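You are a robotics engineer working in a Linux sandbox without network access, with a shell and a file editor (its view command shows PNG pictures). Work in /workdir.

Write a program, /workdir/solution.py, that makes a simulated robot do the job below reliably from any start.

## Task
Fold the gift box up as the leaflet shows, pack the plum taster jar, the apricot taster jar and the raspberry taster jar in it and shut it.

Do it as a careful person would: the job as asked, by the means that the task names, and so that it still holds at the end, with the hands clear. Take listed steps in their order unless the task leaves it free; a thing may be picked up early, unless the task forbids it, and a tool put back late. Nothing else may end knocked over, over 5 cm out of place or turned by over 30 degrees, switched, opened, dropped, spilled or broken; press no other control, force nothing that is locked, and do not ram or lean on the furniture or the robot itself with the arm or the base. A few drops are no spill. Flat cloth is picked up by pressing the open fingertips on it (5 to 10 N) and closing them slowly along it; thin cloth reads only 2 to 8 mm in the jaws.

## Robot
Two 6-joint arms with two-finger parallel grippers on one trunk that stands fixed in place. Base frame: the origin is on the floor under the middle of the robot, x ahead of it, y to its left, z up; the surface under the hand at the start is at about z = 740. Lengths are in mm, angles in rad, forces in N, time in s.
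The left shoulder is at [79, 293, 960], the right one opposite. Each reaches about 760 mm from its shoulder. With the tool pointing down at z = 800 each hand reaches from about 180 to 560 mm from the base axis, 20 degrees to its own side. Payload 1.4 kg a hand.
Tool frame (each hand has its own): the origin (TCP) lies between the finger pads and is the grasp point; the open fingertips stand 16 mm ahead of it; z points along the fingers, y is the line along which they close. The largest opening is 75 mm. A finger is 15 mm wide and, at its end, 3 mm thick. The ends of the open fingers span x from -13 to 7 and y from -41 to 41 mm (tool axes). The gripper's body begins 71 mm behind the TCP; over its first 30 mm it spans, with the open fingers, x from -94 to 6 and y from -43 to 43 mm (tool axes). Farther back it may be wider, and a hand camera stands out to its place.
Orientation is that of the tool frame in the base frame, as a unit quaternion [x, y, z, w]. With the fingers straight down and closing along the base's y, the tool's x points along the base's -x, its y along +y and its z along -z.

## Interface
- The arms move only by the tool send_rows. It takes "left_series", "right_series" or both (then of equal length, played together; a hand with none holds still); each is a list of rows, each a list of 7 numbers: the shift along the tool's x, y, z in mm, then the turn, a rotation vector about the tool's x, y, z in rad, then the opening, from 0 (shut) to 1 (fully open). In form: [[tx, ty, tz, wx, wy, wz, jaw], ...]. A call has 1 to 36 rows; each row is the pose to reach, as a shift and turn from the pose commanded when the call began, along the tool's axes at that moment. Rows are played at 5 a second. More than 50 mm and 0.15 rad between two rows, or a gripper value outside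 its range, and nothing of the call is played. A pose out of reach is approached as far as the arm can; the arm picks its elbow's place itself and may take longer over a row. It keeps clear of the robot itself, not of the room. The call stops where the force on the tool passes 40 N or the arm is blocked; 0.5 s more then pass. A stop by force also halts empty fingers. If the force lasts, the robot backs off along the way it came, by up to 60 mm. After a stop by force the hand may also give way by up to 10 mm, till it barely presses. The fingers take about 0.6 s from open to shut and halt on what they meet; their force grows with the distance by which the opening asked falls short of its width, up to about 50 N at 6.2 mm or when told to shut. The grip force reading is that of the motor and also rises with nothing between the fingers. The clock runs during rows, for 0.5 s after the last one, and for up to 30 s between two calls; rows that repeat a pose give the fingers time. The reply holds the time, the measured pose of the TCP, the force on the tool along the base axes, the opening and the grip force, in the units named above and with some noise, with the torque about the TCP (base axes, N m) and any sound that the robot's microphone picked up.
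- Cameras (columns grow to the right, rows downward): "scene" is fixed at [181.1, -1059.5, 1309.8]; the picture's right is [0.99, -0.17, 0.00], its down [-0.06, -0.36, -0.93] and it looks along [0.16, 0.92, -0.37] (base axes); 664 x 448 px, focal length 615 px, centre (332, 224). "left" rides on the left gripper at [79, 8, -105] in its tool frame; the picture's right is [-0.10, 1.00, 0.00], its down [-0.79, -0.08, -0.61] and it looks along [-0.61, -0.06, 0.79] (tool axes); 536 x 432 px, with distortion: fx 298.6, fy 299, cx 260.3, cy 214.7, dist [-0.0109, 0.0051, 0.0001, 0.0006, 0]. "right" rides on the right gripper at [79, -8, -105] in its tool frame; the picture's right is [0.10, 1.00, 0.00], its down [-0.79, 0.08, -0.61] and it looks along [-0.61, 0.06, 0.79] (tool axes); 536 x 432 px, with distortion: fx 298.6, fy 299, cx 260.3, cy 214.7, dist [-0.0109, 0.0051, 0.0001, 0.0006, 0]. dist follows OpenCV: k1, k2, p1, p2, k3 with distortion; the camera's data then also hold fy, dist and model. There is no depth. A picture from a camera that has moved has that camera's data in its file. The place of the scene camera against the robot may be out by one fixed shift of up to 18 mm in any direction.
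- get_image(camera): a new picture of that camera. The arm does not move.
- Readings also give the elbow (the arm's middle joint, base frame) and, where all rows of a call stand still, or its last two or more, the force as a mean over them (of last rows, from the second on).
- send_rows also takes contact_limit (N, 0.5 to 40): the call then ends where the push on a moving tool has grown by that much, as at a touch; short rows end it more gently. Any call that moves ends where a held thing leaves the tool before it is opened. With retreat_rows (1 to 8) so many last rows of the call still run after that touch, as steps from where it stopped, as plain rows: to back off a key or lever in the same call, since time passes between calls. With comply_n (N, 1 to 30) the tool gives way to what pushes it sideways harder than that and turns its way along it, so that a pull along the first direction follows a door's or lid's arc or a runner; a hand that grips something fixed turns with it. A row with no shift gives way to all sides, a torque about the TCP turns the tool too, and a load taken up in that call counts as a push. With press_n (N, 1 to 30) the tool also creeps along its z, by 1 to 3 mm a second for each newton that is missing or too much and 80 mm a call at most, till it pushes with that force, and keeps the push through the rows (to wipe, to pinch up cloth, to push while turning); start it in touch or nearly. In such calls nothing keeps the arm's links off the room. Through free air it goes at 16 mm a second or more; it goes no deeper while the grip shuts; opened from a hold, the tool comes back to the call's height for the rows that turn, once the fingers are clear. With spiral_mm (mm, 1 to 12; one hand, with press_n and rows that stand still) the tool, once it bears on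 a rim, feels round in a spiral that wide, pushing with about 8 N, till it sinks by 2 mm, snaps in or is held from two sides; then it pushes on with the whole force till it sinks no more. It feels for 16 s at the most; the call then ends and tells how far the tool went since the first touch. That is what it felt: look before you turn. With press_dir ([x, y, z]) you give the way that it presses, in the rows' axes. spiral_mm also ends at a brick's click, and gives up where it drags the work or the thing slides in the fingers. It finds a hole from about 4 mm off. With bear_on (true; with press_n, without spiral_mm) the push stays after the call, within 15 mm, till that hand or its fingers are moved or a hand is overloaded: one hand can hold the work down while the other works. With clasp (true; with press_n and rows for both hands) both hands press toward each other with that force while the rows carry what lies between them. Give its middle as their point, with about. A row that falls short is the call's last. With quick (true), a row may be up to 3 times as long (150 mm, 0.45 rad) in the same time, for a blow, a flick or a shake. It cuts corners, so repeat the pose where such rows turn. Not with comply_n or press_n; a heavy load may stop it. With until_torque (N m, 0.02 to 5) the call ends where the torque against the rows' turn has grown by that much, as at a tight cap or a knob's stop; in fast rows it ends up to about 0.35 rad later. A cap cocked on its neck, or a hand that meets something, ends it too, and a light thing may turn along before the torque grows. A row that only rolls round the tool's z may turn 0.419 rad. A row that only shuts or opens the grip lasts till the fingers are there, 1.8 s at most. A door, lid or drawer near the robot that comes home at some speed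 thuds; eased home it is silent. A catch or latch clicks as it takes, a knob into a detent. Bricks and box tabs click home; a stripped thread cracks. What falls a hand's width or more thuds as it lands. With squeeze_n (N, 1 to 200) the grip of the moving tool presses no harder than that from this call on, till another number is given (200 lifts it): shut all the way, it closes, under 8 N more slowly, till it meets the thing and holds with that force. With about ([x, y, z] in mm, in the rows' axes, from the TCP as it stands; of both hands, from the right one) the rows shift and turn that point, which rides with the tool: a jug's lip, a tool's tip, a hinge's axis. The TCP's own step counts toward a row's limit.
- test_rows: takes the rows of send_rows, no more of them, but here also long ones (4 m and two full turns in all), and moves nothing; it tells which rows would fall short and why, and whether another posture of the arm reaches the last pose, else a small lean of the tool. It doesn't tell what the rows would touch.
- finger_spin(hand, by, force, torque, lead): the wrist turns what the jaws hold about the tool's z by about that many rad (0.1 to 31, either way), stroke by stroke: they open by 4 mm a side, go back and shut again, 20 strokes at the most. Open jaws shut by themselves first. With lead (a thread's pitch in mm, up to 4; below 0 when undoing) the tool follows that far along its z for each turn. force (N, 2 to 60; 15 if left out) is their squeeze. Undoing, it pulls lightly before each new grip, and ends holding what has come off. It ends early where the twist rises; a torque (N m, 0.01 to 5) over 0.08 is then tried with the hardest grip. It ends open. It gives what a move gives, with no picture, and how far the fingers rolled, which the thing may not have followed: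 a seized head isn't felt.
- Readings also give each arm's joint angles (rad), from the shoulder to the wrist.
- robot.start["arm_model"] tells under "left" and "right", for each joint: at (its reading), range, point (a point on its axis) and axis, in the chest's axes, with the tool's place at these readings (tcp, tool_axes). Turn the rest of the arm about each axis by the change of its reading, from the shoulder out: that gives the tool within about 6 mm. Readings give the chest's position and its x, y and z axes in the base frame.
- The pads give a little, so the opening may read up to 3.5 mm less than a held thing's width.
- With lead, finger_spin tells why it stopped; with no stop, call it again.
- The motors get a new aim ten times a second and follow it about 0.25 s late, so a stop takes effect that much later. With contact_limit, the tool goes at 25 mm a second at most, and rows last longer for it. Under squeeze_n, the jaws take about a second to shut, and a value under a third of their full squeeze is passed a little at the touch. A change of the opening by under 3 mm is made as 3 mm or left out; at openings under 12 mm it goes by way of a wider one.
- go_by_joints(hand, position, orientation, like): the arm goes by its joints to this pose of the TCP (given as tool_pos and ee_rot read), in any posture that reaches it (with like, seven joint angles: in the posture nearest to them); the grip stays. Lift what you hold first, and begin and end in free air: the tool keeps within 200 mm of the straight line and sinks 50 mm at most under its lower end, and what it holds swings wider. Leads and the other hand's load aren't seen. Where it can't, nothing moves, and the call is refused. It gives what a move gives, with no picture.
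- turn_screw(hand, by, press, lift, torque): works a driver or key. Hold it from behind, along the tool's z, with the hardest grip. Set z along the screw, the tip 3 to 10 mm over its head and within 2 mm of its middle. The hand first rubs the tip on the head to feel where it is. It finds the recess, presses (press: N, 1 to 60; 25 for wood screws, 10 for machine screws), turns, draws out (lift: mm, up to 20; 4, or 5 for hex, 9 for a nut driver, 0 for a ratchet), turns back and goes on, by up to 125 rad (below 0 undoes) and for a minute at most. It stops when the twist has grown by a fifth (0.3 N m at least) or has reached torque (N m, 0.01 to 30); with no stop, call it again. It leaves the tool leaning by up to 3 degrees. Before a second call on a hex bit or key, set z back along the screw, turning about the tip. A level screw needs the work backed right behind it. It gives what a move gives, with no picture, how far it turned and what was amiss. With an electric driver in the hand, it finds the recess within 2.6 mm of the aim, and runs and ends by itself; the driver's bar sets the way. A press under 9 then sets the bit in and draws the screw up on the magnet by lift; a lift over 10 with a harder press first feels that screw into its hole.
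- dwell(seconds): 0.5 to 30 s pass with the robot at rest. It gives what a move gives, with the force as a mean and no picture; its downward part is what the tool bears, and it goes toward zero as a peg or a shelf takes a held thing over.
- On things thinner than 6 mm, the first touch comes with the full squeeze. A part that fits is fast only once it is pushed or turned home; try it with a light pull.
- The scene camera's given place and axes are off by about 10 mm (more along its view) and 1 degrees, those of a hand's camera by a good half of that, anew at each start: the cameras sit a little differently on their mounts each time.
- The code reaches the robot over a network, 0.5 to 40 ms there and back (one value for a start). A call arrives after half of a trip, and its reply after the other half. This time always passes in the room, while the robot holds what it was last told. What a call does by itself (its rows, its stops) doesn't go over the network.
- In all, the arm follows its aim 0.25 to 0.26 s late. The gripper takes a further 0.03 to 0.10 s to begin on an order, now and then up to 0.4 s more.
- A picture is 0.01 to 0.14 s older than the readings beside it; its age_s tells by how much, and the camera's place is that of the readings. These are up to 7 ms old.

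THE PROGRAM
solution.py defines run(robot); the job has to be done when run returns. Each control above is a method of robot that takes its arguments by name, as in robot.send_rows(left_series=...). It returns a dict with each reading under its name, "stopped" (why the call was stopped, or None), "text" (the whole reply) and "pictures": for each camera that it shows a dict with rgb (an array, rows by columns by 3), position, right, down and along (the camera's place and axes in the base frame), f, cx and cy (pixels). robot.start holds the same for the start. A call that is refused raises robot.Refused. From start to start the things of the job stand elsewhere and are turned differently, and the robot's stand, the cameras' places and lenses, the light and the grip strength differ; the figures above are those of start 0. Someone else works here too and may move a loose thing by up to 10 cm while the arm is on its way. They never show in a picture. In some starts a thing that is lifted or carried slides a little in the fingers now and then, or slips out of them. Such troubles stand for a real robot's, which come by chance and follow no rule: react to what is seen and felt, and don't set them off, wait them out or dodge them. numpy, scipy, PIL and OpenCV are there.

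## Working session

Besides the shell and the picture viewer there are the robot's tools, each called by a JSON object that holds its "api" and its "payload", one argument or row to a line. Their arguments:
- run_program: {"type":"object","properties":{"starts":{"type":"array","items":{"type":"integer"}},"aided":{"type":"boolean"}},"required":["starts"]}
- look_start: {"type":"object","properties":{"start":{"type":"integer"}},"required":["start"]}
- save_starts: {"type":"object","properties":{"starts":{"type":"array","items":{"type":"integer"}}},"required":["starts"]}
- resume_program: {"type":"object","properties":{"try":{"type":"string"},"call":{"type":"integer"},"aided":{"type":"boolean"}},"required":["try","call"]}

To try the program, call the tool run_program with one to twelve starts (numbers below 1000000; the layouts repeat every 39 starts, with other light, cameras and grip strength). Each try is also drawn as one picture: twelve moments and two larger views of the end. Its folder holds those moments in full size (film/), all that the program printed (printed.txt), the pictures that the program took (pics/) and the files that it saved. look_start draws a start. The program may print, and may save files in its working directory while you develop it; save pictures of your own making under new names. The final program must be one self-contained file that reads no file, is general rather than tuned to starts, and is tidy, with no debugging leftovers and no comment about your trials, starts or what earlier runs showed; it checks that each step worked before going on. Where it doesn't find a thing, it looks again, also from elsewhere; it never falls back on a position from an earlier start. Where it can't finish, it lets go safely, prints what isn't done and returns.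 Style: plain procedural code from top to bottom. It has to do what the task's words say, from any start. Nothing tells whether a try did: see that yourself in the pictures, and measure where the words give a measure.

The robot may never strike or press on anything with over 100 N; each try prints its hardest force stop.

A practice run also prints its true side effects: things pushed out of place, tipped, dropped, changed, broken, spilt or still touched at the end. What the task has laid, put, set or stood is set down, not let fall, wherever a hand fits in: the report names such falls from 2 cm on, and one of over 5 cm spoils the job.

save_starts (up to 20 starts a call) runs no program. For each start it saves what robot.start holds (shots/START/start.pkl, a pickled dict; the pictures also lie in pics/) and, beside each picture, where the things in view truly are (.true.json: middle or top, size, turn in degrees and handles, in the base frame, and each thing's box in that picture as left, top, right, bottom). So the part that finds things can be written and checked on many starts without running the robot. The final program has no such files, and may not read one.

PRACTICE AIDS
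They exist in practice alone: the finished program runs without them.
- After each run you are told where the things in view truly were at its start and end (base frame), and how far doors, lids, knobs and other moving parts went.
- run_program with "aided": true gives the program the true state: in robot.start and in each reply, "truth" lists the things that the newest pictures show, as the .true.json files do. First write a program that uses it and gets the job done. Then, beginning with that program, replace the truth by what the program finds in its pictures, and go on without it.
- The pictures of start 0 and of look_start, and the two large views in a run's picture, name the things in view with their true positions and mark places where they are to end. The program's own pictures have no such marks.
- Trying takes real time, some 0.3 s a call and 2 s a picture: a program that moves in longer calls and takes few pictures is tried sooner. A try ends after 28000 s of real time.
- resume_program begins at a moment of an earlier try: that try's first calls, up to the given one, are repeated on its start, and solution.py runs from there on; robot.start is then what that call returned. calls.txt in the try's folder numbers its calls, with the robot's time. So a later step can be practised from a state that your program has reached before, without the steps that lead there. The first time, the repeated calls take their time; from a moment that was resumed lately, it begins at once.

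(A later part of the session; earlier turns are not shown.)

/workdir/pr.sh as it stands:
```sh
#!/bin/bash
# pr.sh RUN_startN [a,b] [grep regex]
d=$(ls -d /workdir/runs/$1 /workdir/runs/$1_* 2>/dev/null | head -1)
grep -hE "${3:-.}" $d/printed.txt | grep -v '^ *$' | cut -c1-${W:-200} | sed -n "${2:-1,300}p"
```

```bash
cd /workdir; ./pr.sh 081_start41 | sed -n '/raise_long/,$p' | sed 's/ .jar=\[[^]]*\]//g' | grep -vE " (pinch|open) " | cut -c1-170 | head -84
```

```text
#95 === raise_long_walls t=143 real=167
#117 seen 531 de[-0.4 -0.1 -0.3] |
#118 > prise r 
#121 shut r tip[19 -51 0] err[-3 -5 0] op60 box=[387 -33 -2]
#122 rolled r tip[18 -48 -3] err[-4 -2 -3] op50 front=9
#127 seen 511 de[-0 -0 -0.2] | box=[387 -32 -2]
#128 > prise r 
#131 shut r tip[18 -52 0] err[-4 -6 0] op61 box=[387 -34 -2]
#132 rolled r tip[18 -48 -2] err[-4 -2 -2] op52 box=[387 -35 -2] front=45
#137 seen 471 de[0.1 0.6 -0.4] | front=17
#138 > prise l 
#141 shut l tip[-13 212 2] err[-3 6 2] op56 box=[387 -31 -2]
#142 rolled l tip[-14 212 -1] err[-4 6 -1] op46 tuck=37
#147 seen 471 de[0 0.6 -0.5] | tuck=12
#148 > lift_lid l
#149 hold r tip[20 -35 -1] err[0 0 -1] op0 box=[388 -31 -2]
#150 under l tip[-9 260 3] err[1 5 1] op40
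#151 108 l tip[-10 -3 178] err[0 -1 0] op40 back=99 lid=10 tuck=18
#157 seen 421 de[-0.7 0.5 -0.3] | back=43 lid=1 tuck=15
#158 > fold_back_wall l
#159 hold r tip[19 -34 -1] err[-1 1 -1] op0
#160 140 l tip[-11 22 35] err[-1 5 0] op0 back=138 lbe=-5 rbe=-5
#161 alone l tip[-11 21 33] err[-1 4 -1] op0 lbe=-7 rbe=-7
#162 pressed l tip[-15 18 22] err[-5 6 -4] op0 back=150 lbe=-28 rbe=-28
#168 seen 380 de[-0.7 -1.2 0 ] | box=[387 -35 -2] back=86 lbe=-13 rbe=-13
#169 > fold_front_wall r
#170 hold l tip[3 8 -1] err[-2 1 -1] op0
#171 under r tip[-29 -100 2] err[-3 0 0] op40
#172 140 r tip[-17 -23 26] err[9 -6 1] op19 front=141 lfe=-12 rfe=-12
#173 alone r tip[-24 -20 20] err[2 -2 -4] op19 box=[384 -22 -4] front=138 back=84 lfe=-6 rfe=-6
#174 pressed r tip[-50 -35 -3] err[-24 -21 -27] op20 box=[380 14 -10] front=82 back=80 lfe=-2 rfe=-2
#180 seen 505 de[-1.1 0.1 0.2] lfe-8 rfe-10 GROSS | box=[385 24 -9] front=80
#181 > fold_back_wall l
#182 hold r tip[17 -15 37] err[-3 20 37] op0 front=94
#183 140 l tip[-14 17 36] err[-4 1 1] op0 front=97 back=139 lid=-11 tuck=10
#184 alone l tip[-16 24 22] err[-6 7 -13] op0 box=[377 -35 -8] front=63 back=86 lid=-0
#185 pressed l tip[-37 31 -1] err[-27 20 -27] op0
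#191 seen 448 de[-0.5 0.6 0.2] front+16 lid+3 tuck+4 lfe-8 rfe-5 | box=[378 -41 -11]
#192 === turn_box t=364 real=430
#192 > carry_box l 
#194 gripped l tip[-43 -55 26] err[-3 2 -2] op2 box=[377 -42 -11] front=89 back=81
#195 turned l tip[-27 54 33] err[7 -6 4] op2 box=[415 -30 -90] tilt=3 ro=2
#200 seen 884 de[-1.5 -0.6 0.1] | tilt=0 front=80
#201 === fold_ears t=389 real=458
#201 > prise l 
#204 shut l tip[-155 -4 3] err[-5 -4 3] op62 box=[415 -26 -90]
#205 rolled l tip[-152 -4 -1] err[-2 -4 -1] op53 box=[415 -27 -90] lt=4 li=45
#210 seen 897 de[-1.7 -0.3 -0.1] lt+5 li-8 GROSS | lt=1 li=17 ro=0
#211 > prise r 
#214 shut r tip[155 -3 2] err[5 -3 2] op62 box=[415 -32 -90]
#215 rolled r tip[151 -3 -2] err[1 -3 -2] op53 box=[415 -31 -90] rt=4 ri=46
#220 seen 906 de[-1.4 0.8 0.1] lt+5 li-9 rt+5 ri-8 | rt=1 ri=18
#221 > l fold_side_ears 
#222 hold r tip[46 -13 1] err[1 -5 1] op0 box=[415 -30 -90]
#223 ear l tip[-60 -47 16] err[-2 -5 -1] op0 front=73 lfe=169
#225 ear l tip[-59 47 21] err[-1 4 3] op0 box=[416 -31 -90] back=76 lfe=88 lbe=163
#231 seen 689 de[-1.4 0.5 -0 ] lfe-10 lt+5 li-9 rt+5 ri-8 GROSS | lbe=84
#232 > r fold_side_ears 
#233 hold l tip[-47 -13 2] err[-2 -5 2] op0
#234 ear r tip[60 -50 18] err[1 -5 -1] op0 rfe=166
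#236 ear r tip[59 45 19] err[0 1 1] op0 back=74 rfe=86 rbe=162
#242 seen 723 de[-0.8 0.3 -0 ] lfe-12 lt+5 li-9 rfe-6 rt+5 ri-8 | rbe=84
#243 > draw_walls_in r
#245 in r tip[98 -2 46] err[-1 -2 1] op29 front=88 back=87 rfe=92
#247 in r tip[97 3 49] err[-2 3 4] op29 box=[412 -31 -90] front=80 back=93 rfe=86 rw=-2
#253 seen 824 de[-1.6 0.2 -0.1] lfe-13 lbe+3 lt+5 li-10 rfe-7 rt+5 ri-8 | back=86
#254 === fold_sides t=518 real=601
#254 > r raise_side
#255 hold l tip[-47 -13 2] err[-2 -5 2] op0
#256 under r tip[198 0 1] err[2 0 -1] op40
#257 97 r tip[98 -1 94] err[-2 -1 1] op40 back=84 rbe=87 ro=78 rt=7 ri=30
#263 seen 823 de[-1.5 -0 -0.1] lfe-14 lt+4 li-10 rfe-7 rt+5 ri-8 GROSS | rbe=84 ro=36 rt=1 ri=20
#264 > r roll_side
#265 hold l tip[-47 -13 2] err[-2 -5 2] op0
#267 ridge r tip[84 -9 50] err[1 -7 -3] op34 rfe=108 rbe=125 ro=93 rt=71 ri=28
#269 c r tip[82 -2 24] err[0 0 2] op19 back=82 rfe=89 rbe=89 ro=89 rt=62 ri=104
#274 slid r tip[98 -7 20] err[3 -11 -13] op9
#279 slid r tip[98 -12 13] err[3 -16 -20] op9 front=82 rt=65 ri=115
#284 slid r tip[98 -15 13] err[3 -19 -20] op9 rt=66 ri=114
#289 slid r tip[98 -15 13] err[3 -19 -20] op9 box=[412 -32 -90] rt=64 ri=115
#293 back r tip[87 -7 55] err[5 -5 -3] op31 box=[412 -31 -90] front=80 ro=86 rt=40 ri=87
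#294 set r tip[81 -9 42] err[1 -7 -9] op44 ro=84 rt=46 ri=84
#295 c r tip[83 -10 16] err[1 -8 -6] op20 box=[412 -32 -90] front=82 ro=90 rt=57 ri=111
#297 slid r tip[98 -16 13] err[3 -20 -20] op9 rt=65 ri=115
```

```bash
cd /workdir; for d in runs/079_start* runs/08[01]_start*; do n=$(basename $d); ./pr.sh $n | sed -n '/> fold_front_wall/,/turn_box/p' | grep -E " (hold|140|alone|pressed) | seen " | head -5 | sed -E 's/ (lfe|rfe|lbe|rbe|lid|tuck|op)=?[-+]?[0-9]+//g; s/#[0-9]+ //; s/ de\[[^]]*\]//; s/ .jar=\[[^]]*\]//g; s/tip//; s/err//; s/ box=\[[^]]*\]/B/; s/GROSS//; s/hold . \[[^]]*\]/H/; s/(140|alone|pressed) . /|/; s/seen [0-9]+/|/; s/front/f/g; s/back/b/g' | tr '\n' ' ' | tr -s ' ' | sed "s/^/${n#*start} /"; echo; done
```

```text
15 H [5 1 -4] |[15 -25 26] [-11 -7 2] f=142 |[18 -20 24] [-8 -2 -1]B b=83 |[24 -19 17] [-2 -5 -8] f=146 | |B f=81 
18 H [-3 1 -4] |[-18 -25 26] [8 -7 1] f=141 |[-19 -22 25] [7 -5 1]B f=143 b=84 |[-24 -19 18] [2 -5 -7]B f=147 | |B f=82 b=82 
20 H [3 2 -2] |[14 -25 27] [-12 -7 3] f=141 |[18 -20 25] [-8 -2 1]B b=84 |[24 -16 18] [-2 -2 -6]B f=147 | |B f=85 
21 H [1 0 2] |[-15 -25 26] [11 -8 1] f=141 |[-18 -21 24] [8 -3 0]B f=143 b=78 |[-25 -22 16] [1 -8 -8]B f=146 | |B f=79 
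23 H [3 -1 -2] |[19 -25 25] [-7 -7 0] f=141 |[20 -21 24] [-6 -4 -1]B f=143 b=84 |[27 -21 17] [1 -7 -7]B f=150 | |B f=87 b=82 
24 H [6 -1 -3] |[16 -25 26] [-10 -7 2] f=141 |[17 -22 26] [-9 -4 1]B f=143 b=84 |[23 -19 18] [-3 -4 -6]B f=148 | |B f=82 b=82 
25 H [0 3 -2] |[12 -26 26] [-14 -9 2] f=141 |[13 -23 25] [-13 -5 1]B f=143 b=84 |[15 -14 22] [-11 0 -3]B f=150 | |B f=84 
26 H [4 3 -2] |[14 -25 27] [-12 -7 2] f=142 |[16 -22 24] [-10 -4 0]B |[22 -20 17] [-4 -6 -7]B f=148 | |B f=81 b=84 
27 H [-3 2 -3] |[-18 -24 25] [8 -6 0] f=141 |[-20 -20 24] [6 -3 0]B |[-27 -20 17] [-1 -6 -8] f=146 | |B f=84 b=82 
28 H [6 0 -4] |[14 -26 28] [-12 -8 4] f=141 |[17 -22 26] [-9 -4 1]B |[21 -17 19] [-5 -3 -5] f=148 | |B f=83 b=82 
29 H [-3 3 -1] |[-13 -26 26] [13 -8 1] f=142 |[-14 -22 25] [12 -5 0]B f=144 |[-15 -15 21] [11 -1 -3]B f=150 b=84 | |B f=86 
30 H [-1 3 1] |[-15 -25 27] [11 -8 3] f=141 |[-16 -22 26] [10 -4 2]B f=143 b=85 |[-23 -22 18] [3 -8 -6] f=147 | |B f=80 
0 H [4 2 -3] |[29 -25 24] [3 -8 0]B f=144 |[29 -19 22] [3 -1 -2]B f=147 |[31 -16 18] [5 -2 -6] f=150 | |B f=86 b=84 
19 | | H [-1 0 -1] |[11 16 32] [1 -1 -3] b=142 |[12 17 30] [2 0 -5] b=144 |[15 14 21] [5 2 -4] b=153 
20 H [2 3 -2] |[16 -26 26] [-10 -9 2] f=141 |[17 -23 25] [-9 -5 1]B f=143 |[21 -15 20] [-5 -1 -5]B f=149 b=84 | |B f=86 
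27 H [-2 2 -2] |[-19 -23 25] [7 -6 0] f=142 |[-20 -21 24] [6 -4 -1]B |[-26 -19 17] [0 -5 -7] f=147 | |B f=85 b=84 
31 H [3 0 -5] |[15 -24 27] [-11 -7 2] f=142 |[16 -20 26] [-10 -3 2]B b=84 |[20 -15 20] [-6 -1 -4] f=149 | |B f=82 
32 H [0 4 -2] |[-17 -25 25] [9 -7 1] f=141 |[-18 -21 25] [8 -4 0]B f=143 b=84 |[-25 -20 17] [1 -6 -7]B f=147 | |B f=86 b=82 
33 H [3 2 -1] |[18 -25 27] [-8 -7 2] f=141 |[20 -20 25] [-6 -3 1]B f=144 |[32 -17 17] [6 -3 -8]B f=146 b=84 | |B f=81 
34 H [-3 1 -1] |[-18 -24 25] [8 -7 1] f=142 |[-23 -20 23] [3 -3 -2]B b=83 |[-31 -19 16] [-5 -5 -8]B f=145 | |B f=82 
35 H [3 1 -3] |[16 -24 28] [-10 -7 4] f=141 |[17 -21 28] [-9 -3 3]B f=143 b=84 |[28 -15 19] [2 -1 -6]B f=146 | |B f=80 b=82 
36 H [3 2 -4] |[18 -25 25] [-8 -7 1] f=140 |[19 -22 24] [-7 -4 0]B f=142 b=84 |[28 -19 17] [2 -4 -8]B f=146 | |B f=85 
37 H [-1 3 1] |[-14 -25 26] [12 -7 1] f=141 |[-17 -20 24] [9 -2 -1]B f=143 b=84 |[-22 -20 18] [4 -6 -7]B f=147 | |B f=82 
38 H [-1 1 -2] |[-17 -26 26] [9 -8 2]B f=141 |[-20 -20 25] [6 -3 1]B |[-25 -15 20] [1 -1 -5] f=148 | |B f=86 b=84 
40 H [-2 3 -1] |[-28 -26 23] [-2 -8 -1] f=143 |[-28 -20 22] [-2 -2 -2]B f=146 b=84 |[-29 -15 20] [-3 -1 -5] f=150 | |B f=88 
41 H [-2 1 -1] |[-17 -23 26] [9 -6 1] f=141 |[-24 -20 20] [2 -2 -4]B f=138 b=84 |[-50 -35 -3] [-24 -21 -27]B f=82 b=80 | |B f=80 
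42 H [5 -2 -2] |[15 -25 26] [-11 -8 2] f=141 |[18 -20 25] [-8 -2 1]B f=143 |[23 -20 17] [-3 -6 -7] f=147 | |B f=84 b=83 
44 H [-1 3 0] |[-16 -25 25] [10 -8 1] f=141 |[-17 -22 24] [9 -5 0]B |[-22 -19 17] [4 -4 -7]B f=146 b=84 | |B f=85 b=82 
46 H [-2 3 0] |[-29 -23 23] [-3 -6 -1] f=144 |[-29 -18 22] [-3 -1 -2]B f=146 b=84 |[-35 -18 16] [-9 -4 -8]B f=148 | |B f=82 
50 H [2 2 -3] |[11 -27 25] [-15 -10 1]B f=142 |[13 -22 24] [-13 -5 0]B b=84 |[12 -15 22] [-14 -1 -2] f=150 | |B f=87 
52 H [3 1 -1] |[14 -25 28] [-12 -7 3] f=140 |[15 -23 26] [-11 -6 2]B f=143 |[23 -18 17] [-3 -4 -7]B f=146 b=85 | |B f=79 
56 H [-3 3 -2] |[-15 -24 27] [11 -7 2]B f=141 |[-16 -21 26] [10 -3 1]B f=143 b=84 |[-19 -18 20] [7 -4 -4]B f=151 | |B f=88 b=82 
58 H [36 26 0]B b=78 |[26 -52 -1] [0 -35 -25]B tilt=1 f=35 |[31 -29 0] [5 -12 -25]B tilt=8 f=20 b=76 |[31 -27 -1] [5 -13 -26]B tilt=2 f=63 | |B tilt=0 f=32 b=78 
61 H [-6 0 -2] |[-16 -25 25] [10 -7 0] f=142 |[-17 -21 24] [9 -3 0]B |[-22 -22 18] [4 -8 -6] f=148 | |B f=85 b=82 
64 H [3 3 -3] |[13 -26 27] [-13 -9 2] f=140 |[14 -22 25] [-12 -5 1]B f=143 b=84 |[18 -19 19] [-8 -5 -5]B f=148 | |B f=82 b=82 
68 H [-2 0 0] |[-16 -25 26] [10 -8 2] f=141 |[-17 -21 25] [9 -4 1]B f=143 b=84 |[-19 -15 21] [7 -1 -4]B f=148 | |B f=82 
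```

```bash
cd /workdir; ./pr.sh 081_start58 | sed -n '/> fold_back_wall/,/fold_ears/p' | sed 's/ .jar=\[[^]]*\]//g' | cut -c1-170; ./pr.sh 081_start50 | sed -n '/place_blank/,/raise_long/p' | cut -c1-170 | head -12;  ./pr.sh 081_start50 | sed -n '/pack_jars/,$p' | cut -c1-170 | head -32
```

```text
#146 > fold_back_wall r
#147 hold l tip[-22 -36 -1] err[-2 -1 -1] op0
#148 140 r tip[12 20 35] err[2 3 0] op0 box=[410 39 -179] back=138 lbe=-6 rbe=-6
#149 alone r tip[13 19 34] err[3 2 -1] op0 box=[410 40 -179] back=140 lbe=-8 rbe=-8
#150 pressed r tip[17 14 24] err[7 3 -2] op0 back=150 lbe=-30 rbe=-30
#156 seen 448 de[-0.9 -1.2 -0.1] rbe+5 | box=[410 43 -179] back=86 lbe=-15 rbe=-15
#157 > fold_front_wall l
#158 hold r tip[31 33 0] err[36 26 0] op0 box=[415 47 -180] back=78
#159 under l tip[29 -101 0] err[3 -1 -1] op40
#160 140 l tip[26 -52 -1] err[0 -35 -25] op21 box=[416 35 -176] tilt=1 front=35
#162 alone l tip[31 -29 0] err[5 -12 -25] op20 box=[422 29 -169] tilt=8 front=20 back=76 lbe=-13
#163 pressed l tip[31 -27 -1] err[5 -13 -26] op20 box=[418 6 -176] tilt=2 front=63
#169 seen 458 de[-0.2 -1 -0.1] rfe-10 rbe+5 GROSS | box=[413 -9 -179] tilt=0 front=32 back=78
#172 > fold_front_wall l
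#173 hold r tip[-1 6 0] err[4 -1 0] op0
#174 under l tip[27 -100 2] err[1 0 0] op40 box=[413 -9 -180]
#175 140 l tip[13 -26 26] err[-13 -9 2] op19 box=[413 -9 -179] front=140 lfe=-11 rfe=-11
#176 alone l tip[15 -21 25] err[-11 -4 0] op19 box=[411 -13 -179] front=143 lfe=-16 rfe=-16
#177 pressed l tip[18 -20 18] err[-8 -6 -6] op20 box=[411 -16 -178] front=148 lfe=-24 rfe=-24
#183 seen 481 de[-0.6 -1.8 0.6] rbe+5 | box=[404 -36 -175] front=83 lfe=-9 rfe=-9
#184 === turn_box t=352 real=438
#184 > carry_box r 
#186 gripped r tip[42 -57 27] err[2 0 -1] op2 box=[404 -34 -174] front=89
#187 turned r tip[40 5 34] err[-10 -7 5] op3 box=[421 -1 -91] tilt=3 lo=3
#192 seen 859 de[-0.4 -0.9 0.9] | tilt=0 lo=1
#193 === fold_ears t=376 real=469
#62 === place_blank t=68 real=81
#62 goal [360 35 180]
#62 drag [354.3 28.7 150.9] [70 -80 -190 0]
#62 > drag 
#64 dragged l tip[21 41 1] err[17 -17 1] op0 box=[341 76 108]
#64 dragged r tip[-156 -145 -1] err[-67 54 -1] op0
#65 ! l tip[18 39 2] err[0 0 0] op0 box=[343 77 110] STOP row 4 (right hand): the force on the tool passed its limit at 40 N (t
#65 dragged l tip[18 39 2] err[0 0 0] op0 STOP row 4 (right hand): the force on the tool passed its limit at 40 N (t
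#65 dragged r tip[-159 -143 4] err[0 0 0] op0 STOP row 4 (right hand): the force on the tool passed its limit at 40 N (t
#70 seen 604 de[-3.5 1.8 0.6] |
#73 drag [360 35 180] [0 -80 -115 80]
#73 > drag 
#315 === pack_jars t=643 real=780
#319 jars [440 415]e4 [420 -425]e2 [600 -615]e263
#320 > pack r 
#322 jar [424 -427 740] [420 -425 740]
#324 picked r tip[433 -31 34] err[0 0 -1] op42 rjar=[420 -424 759]
#325 carried r tip[-1 17 36] err[-1 0 0] op42 rjar=[448 8 762]t1
#327 open r tip[1 16 35] err[1 -1 -1] op51 rjar=[449 8 761]
#332 seen 810 de[-2.8 2.2 0.7] tuck+3 |
#333 packed [((0, 17), ([-3., 14]))]
#337 jars [440 420]e8 [535 -615]e629 [600 -615]e641
#338 > pack l 
#340 jar [437 421 740] [440 420 740]
#342 picked l tip[-411 24 36] err[0 2 1] op42 ajar=[443 413 759]
#343 carried l tip[-40 -21 41] err[-2 1 5] op42 ajar=[410 42 763]t4
#345 open l tip[-40 -21 41] err[-2 1 5] op51 ajar=[410 40 761]
#350 seen 798 de[-2.8 2.4 0.7] | ajar=[409 42 761]
#351 packed [((0, 17), ([-3., 13])), ((-38, -22), ([-37., -22]))]
#355 jars [535 -615]e629 [600 -615]e641
#356 > pack r 
#358 jar None [535 -615 740]
#364 seen 812 de[-2.7 2.3 0.8] |
#365 packed [((0, 17), ([-3., 14])), ((-38, -22), ([-37., -22]))]
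#369 jars [535 -615]e629 [600 -615]e641
#370 > pack r 
#372 jar None [535 -615 740]
#378 seen 816 de[-2.8 2.4 0.8] |
#379 packed [((0, 17), ([-3., 14])), ((-38, -22), ([-37., -22]))]
#383 jars [535 -615]e629 [600 -615]e641
#384 > pack r 
#386 jar None [535 -615 740]
#392 seen 806 de[-2.8 2.4 0.7] |
#393 packed [((0, 17), ([-3., 14])), ((-38, -22), ([-36., -22]))]
```

```bash
cd /workdir; ./pr.sh 081_start50 | grep -E "pjar|jars " | head -12 | cut -c1-200; ls runs/081_start50/pics | grep png | tr '\n' ' ' | tail -c 1700 | head -c 700; cat mont.py
```

```text
#0 === find_everything t=0 real=0 box=[385 103 63] pjar=[352 360 758] ajar=[446 369 758] rjar=[352 -202 758]
#14 jars [440 375]e8 [350 -205]e4 [350 365]e5
#19 picked l tip[217 150 32] err[-1 3 -3] op42 pjar=[351 361 759]
#20 carried l tip[372 220 35] err[0 1 2] op42 pjar=[360 531 759]
#27 jars [440 375]e8 [350 -205]e4 pjar=[360 531 758]
#31 jars [440 375]e8 [350 -200]e3 [355 535]e6
#44 jars [420 -425]e2 [440 375]e8 rjar=[420 -423 758]
#48 jars [420 -425]e2 [440 375]e8 [355 535]e6
#61 jars [440 415]e4 [420 -425]e2 [370 545]e17
#315 === pack_jars t=643 real=780
#319 jars [440 415]e4 [420 -425]e2 [600 -615]e263
#337 jars [440 420]e8 [535 -615]e629 [600 -615]e641
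ng 154_scene.png 155_left.png 156_right.png 159_right.png 165_scene.png 166_left.png 167_right.png 177_scene.png 178_left.png 179_right.png 190_scene.png 191_left.png 192_right.png 204_scene.png 205_left.png 206_right.png 214_scene.png 215_left.png 216_right.png 219_left.png 225_scene.png 226_left.png 227_right.png 230_right.png 236_scene.png 237_left.png 238_right.png 248_scene.png 249_left.png 250_right.png 260_scene.png 261_left.png 262_right.png 272_scene.png 273_left.png 274_right.png 282_scene.png 283_left.png 284_right.png 300_scene.png 301_left.png 302_right.png 310_scene.png 311_left.png 312_right.png 320_scene.png 321_left.png 322_right.png 338_scene.png 339_left.png 340_right.png """montage of a run's pics: mont.py RUN H name[:x0,y0,x1,y1] ... (name = glob or index)"""
import sys,glob,cv2,numpy as np
d=(glob.glob(f'/workdir/runs/{sys.argv[1]}')+glob.glob(f'/workdir/runs/{sys.argv[1]}_*'))[0]; ims=[]; H=int(sys.argv[2])
for a in sys.argv[3:]:
    n,*c=a.split(':'); fs=sorted(glob.glob(d+'/pics/*.png')); f=fs[int(n)] if n.lstrip('-').isdigit() else (glob.glob(d+'/'+n)+glob.glob(d+'/pics/'+n+'*.png')+glob.glob(d+'/film/'+n+'*.png'))[0]
    im=cv2.imread(f)
    if c: x0,y0,x1,y1=map(int,c[0].split(',')); im=im[y0:y1,x0:x1]
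    im=cv2.resize(im,None,fx=H/im.shape[0],fy=H/im.shape[0],interpolation=cv2.INTER_CUBIC)[:H]
    ims.append(np.clip(255*(im/255.)**.7,0,255).astype(np.uint8))
rows=[[]]
for im in ims:
    if sum(i.shape[1] for i in rows[-1])+im.shape[1]>1400: rows.append([])
    rows[-1].append(im)
rows=[np.hstack(r) for r in rows]; W=max(r.shape[1] for r in rows)
cv2.imwrite('/tmp/a.jpg',np.vstack([np.pad(r,((0,0),(0,W-r.shape[1]),(0,0))) for r in rows]))
```

```bash
cd /workdir && wc -l src/* && cat src/a_geom* src/b_move*
```

```text
   246 src/a_geom.py
   157 src/b_move.py
     1 src/bel.py
   434 src/c_see.py
     1 src/cheat.py
   167 src/d_fold.py
   191 src/d_prep.py
   117 src/dbg.py
   171 src/e_side.py
   258 src/f_lid.py
     2 src/on.py
     8 src/prim.py
     1 src/sta.py
    31 src/x1.py
    16 src/x10.py
     3 src/x11.py
    21 src/x12.py
    10 src/x13.py
     2 src/x14.py
     3 src/x15.py
     6 src/x16.py
    22 src/x2.py
     4 src/x3.py
    13 src/x4.py
    16 src/x5.py
    11 src/x6.py
     8 src/x7.py
    10 src/x8.py
     9 src/x9.py
  1939 total
import functools
import itertools
import re

import cv2
import numpy as np
from scipy.spatial.transform import Rotation

HANDS = ('left', 'right')
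SIDE = {'left': 1, 'right': -1}
OTHER = {'left': 'right', 'right': 'left'}
TABLE = 740.0
JAR_HEIGHT = 37
S = {}


# ---------------------------------------------------------------- geometry

def V(*a):
    return np.array(a, float)


def unit(v):
    return v / np.maximum(np.linalg.norm(v, axis=-1, keepdims=True), 1e-9)


def norm(v):
    return float(np.linalg.norm(v))


def sincos(degrees):
    return np.sin(np.radians(degrees)), np.cos(np.radians(degrees))


def wrap(degrees):
    return (degrees + 180) % 360 - 180


def rx(degrees):
    s, c = sincos(degrees)
    return V((1, 0, 0), (0, c, -s), (0, s, c))


def ry(degrees):
    s, c = sincos(degrees)
    return V((c, 0, s), (0, 1, 0), (-s, 0, c))


def rz(degrees):
    s, c = sincos(degrees)
    return V((c, -s, 0), (s, c, 0), (0, 0, 1))


def turn(vector):
    return cv2.Rodrigues(np.array(vector, float))[0]


def turn_vector(R):
    return Rotation.from_matrix(R).as_rotvec()


ZERO, UP, LEVEL = V(0, 0, 0), V(0, 0, 1), V(1, 1, 0)
DOWN = np.diag([-1., 1, -1])


def tool(yaw=0, lean_x=0, lean_y=0):
    """Fingers down, closing along y, turned by yaw; then leaned so that they point toward +x and +y."""
    return rx(lean_y) @ ry(-lean_x) @ rz(yaw) @ DOWN


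# ---------------------------------------------------------------- the arms

Q_MIN = V(-2.5, -1.53, 0.55, -1.535, -1.535, -2.059)
Q_MAX = V(2.5, 2.05, 3.054, 1.535, 1.535, 2.059)
STIFFNESS = V(72, 72, 72, 9.6, 9.7, 10)
FRICTION_LAG = V(4, 10, 8, 4, 5, 5) / 1000


def shoulder(hand):
    return V(60, 300 * SIDE[hand], 960)


def chain(hand, q):
    """Tool position and axes, and the joints' places and axes."""
    a = np.degrees(q)
    R1 = rz(a[0])
    R2 = R1 @ ry(a[1])
    R3 = R2 @ ry(a[2] - 90)
    R4 = R3 @ ry(a[3] - 90)
    R5 = R4 @ rx(a[4])
    R6 = R5 @ rz(a[5])
    places = np.cumsum([shoulder(hand), R1 @ [20, 0, 0], R2 @ [0, 0, 264], R3 @ [245, 0, 60],
                        R4 @ [0, 0, -74], ZERO], axis=0)
    axes = V(R1[:, 2], R1[:, 1], R1[:, 1], R1[:, 1], R4[:, 0], R5[:, 2])
    return places[-1] + R6 @ [-44, 0, -166.3], R6 @ DOWN, places, axes


def jacobian(hand, q, point):
    places, axes = chain(hand, q)[2:]
    return np.cross(axes, point - places).T


def joints_for(hand, p, R):
    """Joint angles for a tool pose; a pose too far away gives the stretched arm."""
    w = p + R @ [-44, 0, -166.3] - shoulder(hand)
    q1 = np.arctan2(w[1], w[0])
    M = rz(-np.degrees(q1)) @ R @ DOWN
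    pitch = np.arctan2(M[0, 2], M[2, 2])
    u, v = np.hypot(w[0], w[1]) - 20 + 74 * np.sin(pitch), w[2] + 74 * np.cos(pitch)
    fore = np.hypot(245, 60)
    bend = np.arccos(np.clip((u * u + v * v - 264 ** 2 - fore ** 2) / (2 * 264 * fore), -1, 1))
    q2 = np.arctan2(u, v) - np.arctan2(fore * np.sin(bend), 264 + fore * np.cos(bend))
    q3 = bend + np.arctan2(60, 245)
    return V(q1, q2, q3, pitch + np.pi - q2 - q3, -np.arcsin(np.clip(M[1, 2], -1, 1)), np.arctan2(M[1, 0], M[1, 1]))


def read_pose(hand):
    reply = S['reply']
    return V(*reply[hand + '_tool_pos']), Rotation.from_quat(reply[hand + '_ee_rot']).as_matrix()


def opening(hand):
    return S['reply'][hand + '_opening']


# ---------------------------------------------------------------- the blank

def mirrored(half):
    return half + [(-x, y) for x, y in half[::-1]]


def make_panels():
    """name: (parent, a point of its crease, the way it extends from there, outline on the flat blank)."""
    notch = [(10.2 * np.cos(a), -108.7 + 10.2 * np.sin(a)) for a in np.radians([75, 45, 20, 0])]
    tuck = [(83.8, 213.7), (83.2, 243), (81.3, 250), (76.5, 257.5), (70, 262), (62, 264)]
    ear = [(94.9, 57.5), (141.5, 57.5), (145.3, 61.3), (145.3, 91.3), (121, 105.5), (94.9, 107.5)]
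    wing = [(87.1, 112), (95, 113.3), (102, 116.5), (110, 122.3), (117, 129.5), (126, 142), (133.5, 155.5),
            (133.5, 191.8), (87.1, 208)]
    panels = {'base': (None, (0, 0), (0, 0), mirrored([(98.3, -54), (98.3, 54)])),
              'front': ('base', (0, -54), (0, -1), mirrored(notch + [(94.9, -108.7), (94.9, -54)])),
              'back': ('base', (0, 54), (0, 1), mirrored([(94.9, 54), (94.9, 109)])),
              'lid': ('back', (0, 109), (0, 1), mirrored([(87.1, 109), (87.1, 213.7)])),
              'tuck': ('lid', (0, 213.7), (0, 1), mirrored(tuck))}
    for s, side in ((-1, 'left '), (1, 'right ')):
        for name, parent, crease, outline in [
                ('front ear', 'front', 94.9, [(x, -y) for x, y in ear[::-1]]),
                ('back ear', 'back', 94.9, ear),
                ('wing', 'lid', 87.1, wing),
                ('outer', 'base', 98.3, [(98.3, -55.3), (153.3, -55.3), (153.3, 55.3), (98.3, 55.3)]),
                ('top', side + 'outer', 153.3, [(153.3, -52), (160.1, -52), (160.1, 52), (153.3, 52)]),
                ('inner', side + 'top', 160.1, [(160.1, -52), (213.2, -48.8), (213.2, 48.8), (160.1, 52)])]:
            panels[side + name] = (parent, (s * crease, 0), (s, 0), [(s * x, y) for x, y in outline[::s]])
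    return panels


def along(points, step):
    """Evenly spaced points on a polyline, with their tangents."""
    P, T = [], []
        n = max(1, round(norm(b - a) / step))
        P += [a + (b - a) * (i + .5) / n for i in range(n)]
        T += [unit(b - a)] * n
    return np.array(P), np.array(T)


PANELS = make_panels()
CREASES = list(PANELS)[1:]
OUTLINES = {name: V(*[(x, y, 0) for x, y in panel[3] + panel[3][:1]]) for name, panel in PANELS.items()}
HUB = V(0, 50, 0)
RIMS = {name: along(outline, 5) for name, outline in OUTLINES.items()}


def folded(angles):
    """Turn and shift of every panel, from the flat blank to the box with these crease angles."""
    frames = {'base': (np.eye(3), ZERO)}
    for name, angle in zip(CREASES, np.radians(angles)):
        parent, (x, y), (dx, dy), _ = PANELS[name]
        R, t = frames[parent]
        M, pivot = turn((dy * angle, -dx * angle, 0)), V(x, y, 1.5)
        frames[name] = (R @ M, t + R @ (pivot - M @ pivot))
    return frames


# ---------------------------------------------------------------- what is believed
# One Gaussian belief holds the box's pose (x, y, yaw), its crease angles, the error of the scene camera's
# pose and, for each arm, its joint offsets, the error of its mount, of its camera's aim and the joints' play.

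BOX = np.arange(3)
FOLD = {name: 3 + i for i, name in enumerate(CREASES)}
FOLDS = np.arange(3, 19)
ERRORS = {'scene': np.arange(19, 25), 'left': np.arange(25, 46), 'right': np.arange(46, 67)}
PLAY = V(5, 2, 2, 2, 3, 2) / 1000


def first_belief():
    root = np.zeros((67, 67))
    root[BOX, BOX] = 20, 20, 4
    root[FOLDS, FOLDS] = .3
    root[ERRORS['scene'], ERRORS['scene']] = [12] * 3 + [.015] * 3
    for hand in HANDS:
        e, home = ERRORS[hand], V(330, 200 * SIDE[hand], 900)
        root[e, e] = np.r_[.012, .015, .015, .045, .045, .045, [6] * 3, [.008] * 3, [.012] * 3, PLAY]
        root[np.ix_(e[6:9], e[:6])] = -jacobian(hand, joints_for(hand, home, DOWN), home) @ root[np.ix_(e[:6], e[:6])]
    S['x'], S['cov'] = np.zeros(67), root @ root.T


def loosen(index, spread, value=None):
    """Widens the belief about these values; with a value it forgets the old ones."""
    if value is not None:
        S['x'][index] = value
        S['cov'][index, :] = 0
        S['cov'][:, index] = 0
    S['cov'][index, index] += np.square(spread)


def true_pose(hand, q, x):
    e = x[ERRORS[hand]]
    p, R = chain(hand, q + e[:6] + e[15:])[:2]
    M = turn(e[9:12])
    return shoulder(hand) + e[6:9] + M @ (p - shoulder(hand)), M @ R


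def joints_to_read(hand, p, R):
    e = S['x'][ERRORS[hand]]
    M = turn(e[9:12]).T
    return joints_for(hand, shoulder(hand) + M @ (p - shoulder(hand) - e[6:9]), M @ R) - e[:6] - e[15:]


def hand_pose(hand):
    return true_pose(hand, joints_for(hand, *read_pose(hand)), S['x'])


def fold(name):
    return S['x'][FOLD[name]]


def box_axes():
    return rz(S['x'][2])


def on_box(x, y, z):
    return V(S['x'][0], S['x'][1], TABLE) + box_axes() @ V(x, y, z)


def in_box(point):
    return (point - on_box(0, 0, 0)) @ box_axes()


# ---------------------------------------------------------------- moving
# A waypoint puts the tool's point t at P with the axes R and the jaws' gap, and pushes there with the force F.
# What it leaves out stays as it is. v is the longest step per row and n the least number of rows.

TIP = V(-2, 0, 16)


def to(P=None, R=None, gap=None, F=None, t=None, v=20, n=1):
    return dict(P=P, R=R, gap=gap, F=F, t=t, v=v, n=n)


def at(hand):
    p, R = hand_pose(hand)
    return p + R @ S['aim'][hand]['t']


def take_up_readings(hand):
    """Makes the hand's present pose its aim, as the robot does after a stop."""
    p, R = hand_pose(hand)
    S['sent'][hand] = read_pose(hand)
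    S['lag'][hand] = np.zeros(6)
    S['aim'][hand].update(P=p + R @ S['aim'][hand]['t'], R=R, F=ZERO)


def steps(start, waypoints):
    a, out = dict(start), []
    for w in waypoints:
        if w['t'] is not None:
            a.update(P=a['P'] + a['R'] @ (w['t'] - a['t']), t=w['t'])
        b = {key: a[key] if w[key] is None else w[key] for key in a}
        spin = turn_vector(a['R'].T @ b['R'])
        n = int(np.ceil(max(w['n'], norm(b['P'] - a['P']) / w['v'], norm(spin) / .12, norm(b['F'] - a['F']) / 4) - 1e-6))
        for u in np.arange(1, n + 1) / n:
            out.append({key: a[key] + (b[key] - a[key]) * u for key in ('P', 'gap', 'F', 't')})
            out[-1]['R'] = a['R'] @ turn(spin * u)
        a = b
    return out


def step_joints(hand, step):
    return joints_to_read(hand, step['P'] - step['R'] @ step['t'], step['R'])


def commands(hand, waypoints):
    """The poses to command so that the soft, sticky joints follow the waypoints and press as asked."""
    before, out = step_joints(hand, S['aim'][hand]), []
    for step in steps(S['aim'][hand], waypoints):
        q = step_joints(hand, step)
        S['lag'][hand] = np.clip(S['lag'][hand] + 3 * (q - before), -FRICTION_LAG, FRICTION_LAG)
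        give = jacobian(hand, q, step['P']).T @ step['F'] / 1000 / STIFFNESS
        out.append((*chain(hand, np.clip(q + S['lag'][hand] + give, Q_MIN, Q_MAX))[:2], step['gap']))
        before, S['aim'][hand] = q, step
    return out


def bridged(hand, poses):
    """The poses with as many between them as the limit on a row's length asks."""
    (p0, R0), out = S['sent'][hand], []
    for p, R, gap in poses:
        spin = turn_vector(R0.T @ R)
        n = int(max(norm(p - p0) / 48, norm(spin) / .145)) + 1
        out += [(p0 + (p - p0) * u, R0 @ turn(spin * u), gap) for u in np.arange(1, n + 1) / n]
        p0, R0 = p, R
    return out


def move(plans, carrying=False, **options):
    """Plays {hand: waypoints}; tells whether the move ran to its end."""
    paths = {hand: bridged(hand, commands(hand, waypoints)) for hand, waypoints in plans.items()}
    while paths:
        count, series = min(36, max(map(len, paths.values()))), {}
        for hand, path in paths.items():
            p0, R0 = S['sent'][hand]
            series[hand + '_series'] = [[*map(float, (p - p0) @ R0), *map(float, turn_vector(R0.T @ R)), float(gap / 75)]
                                        for p, R, gap in (path + path[-1:] * count)[:count]]
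        S['reply'] = S['robot'].send_rows(**series, **options)
        S['clicks'] += S['reply']['text'].count('click')
        stop = S['reply']['stopped'] or ''
        short = ' '.join(text for key, text in S['reply'].items() if 'out of reach' in key)
        row = re.search(r'row (\d+)', stop or short)
        count = int(row[1]) if row else count
        for hand, path in paths.items():
            S['sent'][hand] = path[:count][-1][:2]
        paths = {hand: path[count:] for hand, path in paths.items() if path[count:]}
        S['adrift'] |= bool(stop or short)
        if 'held thing left' in stop and not carrying:
            for hand in HANDS:
                poses = paths.get(hand, [(*S['sent'][hand], S['aim'][hand]['gap'])])
                S['sent'][hand] = read_pose(hand)
                paths[hand] = bridged(hand, poses)
        elif stop or short and 'short by 0.0 mm' not in short:
            for hand in HANDS if stop else plans:
                take_up_readings(hand)
            return False
    return True


class Halted(Exception):
    """A move that the following ones depend on has ended early."""


class Lost(Exception):
    """The box does not show in the pictures."""


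def go(hand, *waypoints, **options):
    if not move({hand: waypoints}, **options):
        raise Halted


def missing_force(hand):
    """The level force that it would take to bring the hand from where it is held back to its aim."""
    J = jacobian(hand, step_joints(hand, S['aim'][hand]), S['aim'][hand]['P'])
    return 1000 * np.linalg.solve(J / STIFFNESS @ J.T, (S['aim'][hand]['P'] - at(hand)) * LEVEL) * LEVEL


def open_jaws(hand, gap):
    S['aim'][hand]['gap'] = gap
    move({hand: [to(n=3)]}, squeeze_n=200)


def swing(hand, P, R):
    """Goes by the joints through free air, which also sets the commanded pose exactly."""
    aim = dict(S['aim'][hand], P=P, R=R, F=ZERO, t=TIP)
    p, R = chain(hand, step_joints(hand, aim))[:2]
    try:
        S['reply'] = S['robot'].go_by_joints(hand=hand, position=p.tolist(), orientation=Rotation.from_matrix(R).as_quat().tolist())
        S['aim'][hand], S['sent'][hand], S['lag'][hand] = aim, (p, R), np.zeros(6)
    except S['robot'].Refused:
        move({hand: [dict(aim, v=45, n=1)]})


def rest(hand, gap=None):
    return to(V(270, 320 * SIDE[hand], 930), DOWN, gap, ZERO, TIP, v=45)


def withdraw():
    """Lets go and brings both hands out of the box's way, first along their fingers, then up."""
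    move({hand: [to(F=ZERO)] for hand in HANDS})
    for hand in sorted(HANDS, key=lambda hand: -at(hand)[2]):
        if 3 < opening(hand) < 65:
            open_jaws(hand, opening(hand) + 10)
        P = S['aim'][hand]['P'] - 60 * S['aim'][hand]['R'][:, 2]
        if norm(P - rest(hand)['P']) > 80:
            move({hand: [to(P), to(P * LEVEL + 970 * UP, tool(0, 25), t=TIP, v=30)]})
        move({hand: [to(V(330, 280 * SIDE[hand], 970), tool(0, 20), v=45), rest(hand)]})


def wake(robot):
    S.update(robot=robot, reply=robot.start, sent={}, lag={}, mount={}, clicks=0, latched={}, adrift=False,
             aim={hand: dict(gap=75., t=TIP) for hand in HANDS})
    first_belief()
    for hand in HANDS:
        take_up_readings(hand)
        S['mount'][hand] = fit_mount(robot.start['pictures'][hand], *read_pose(hand), opening(hand))
```

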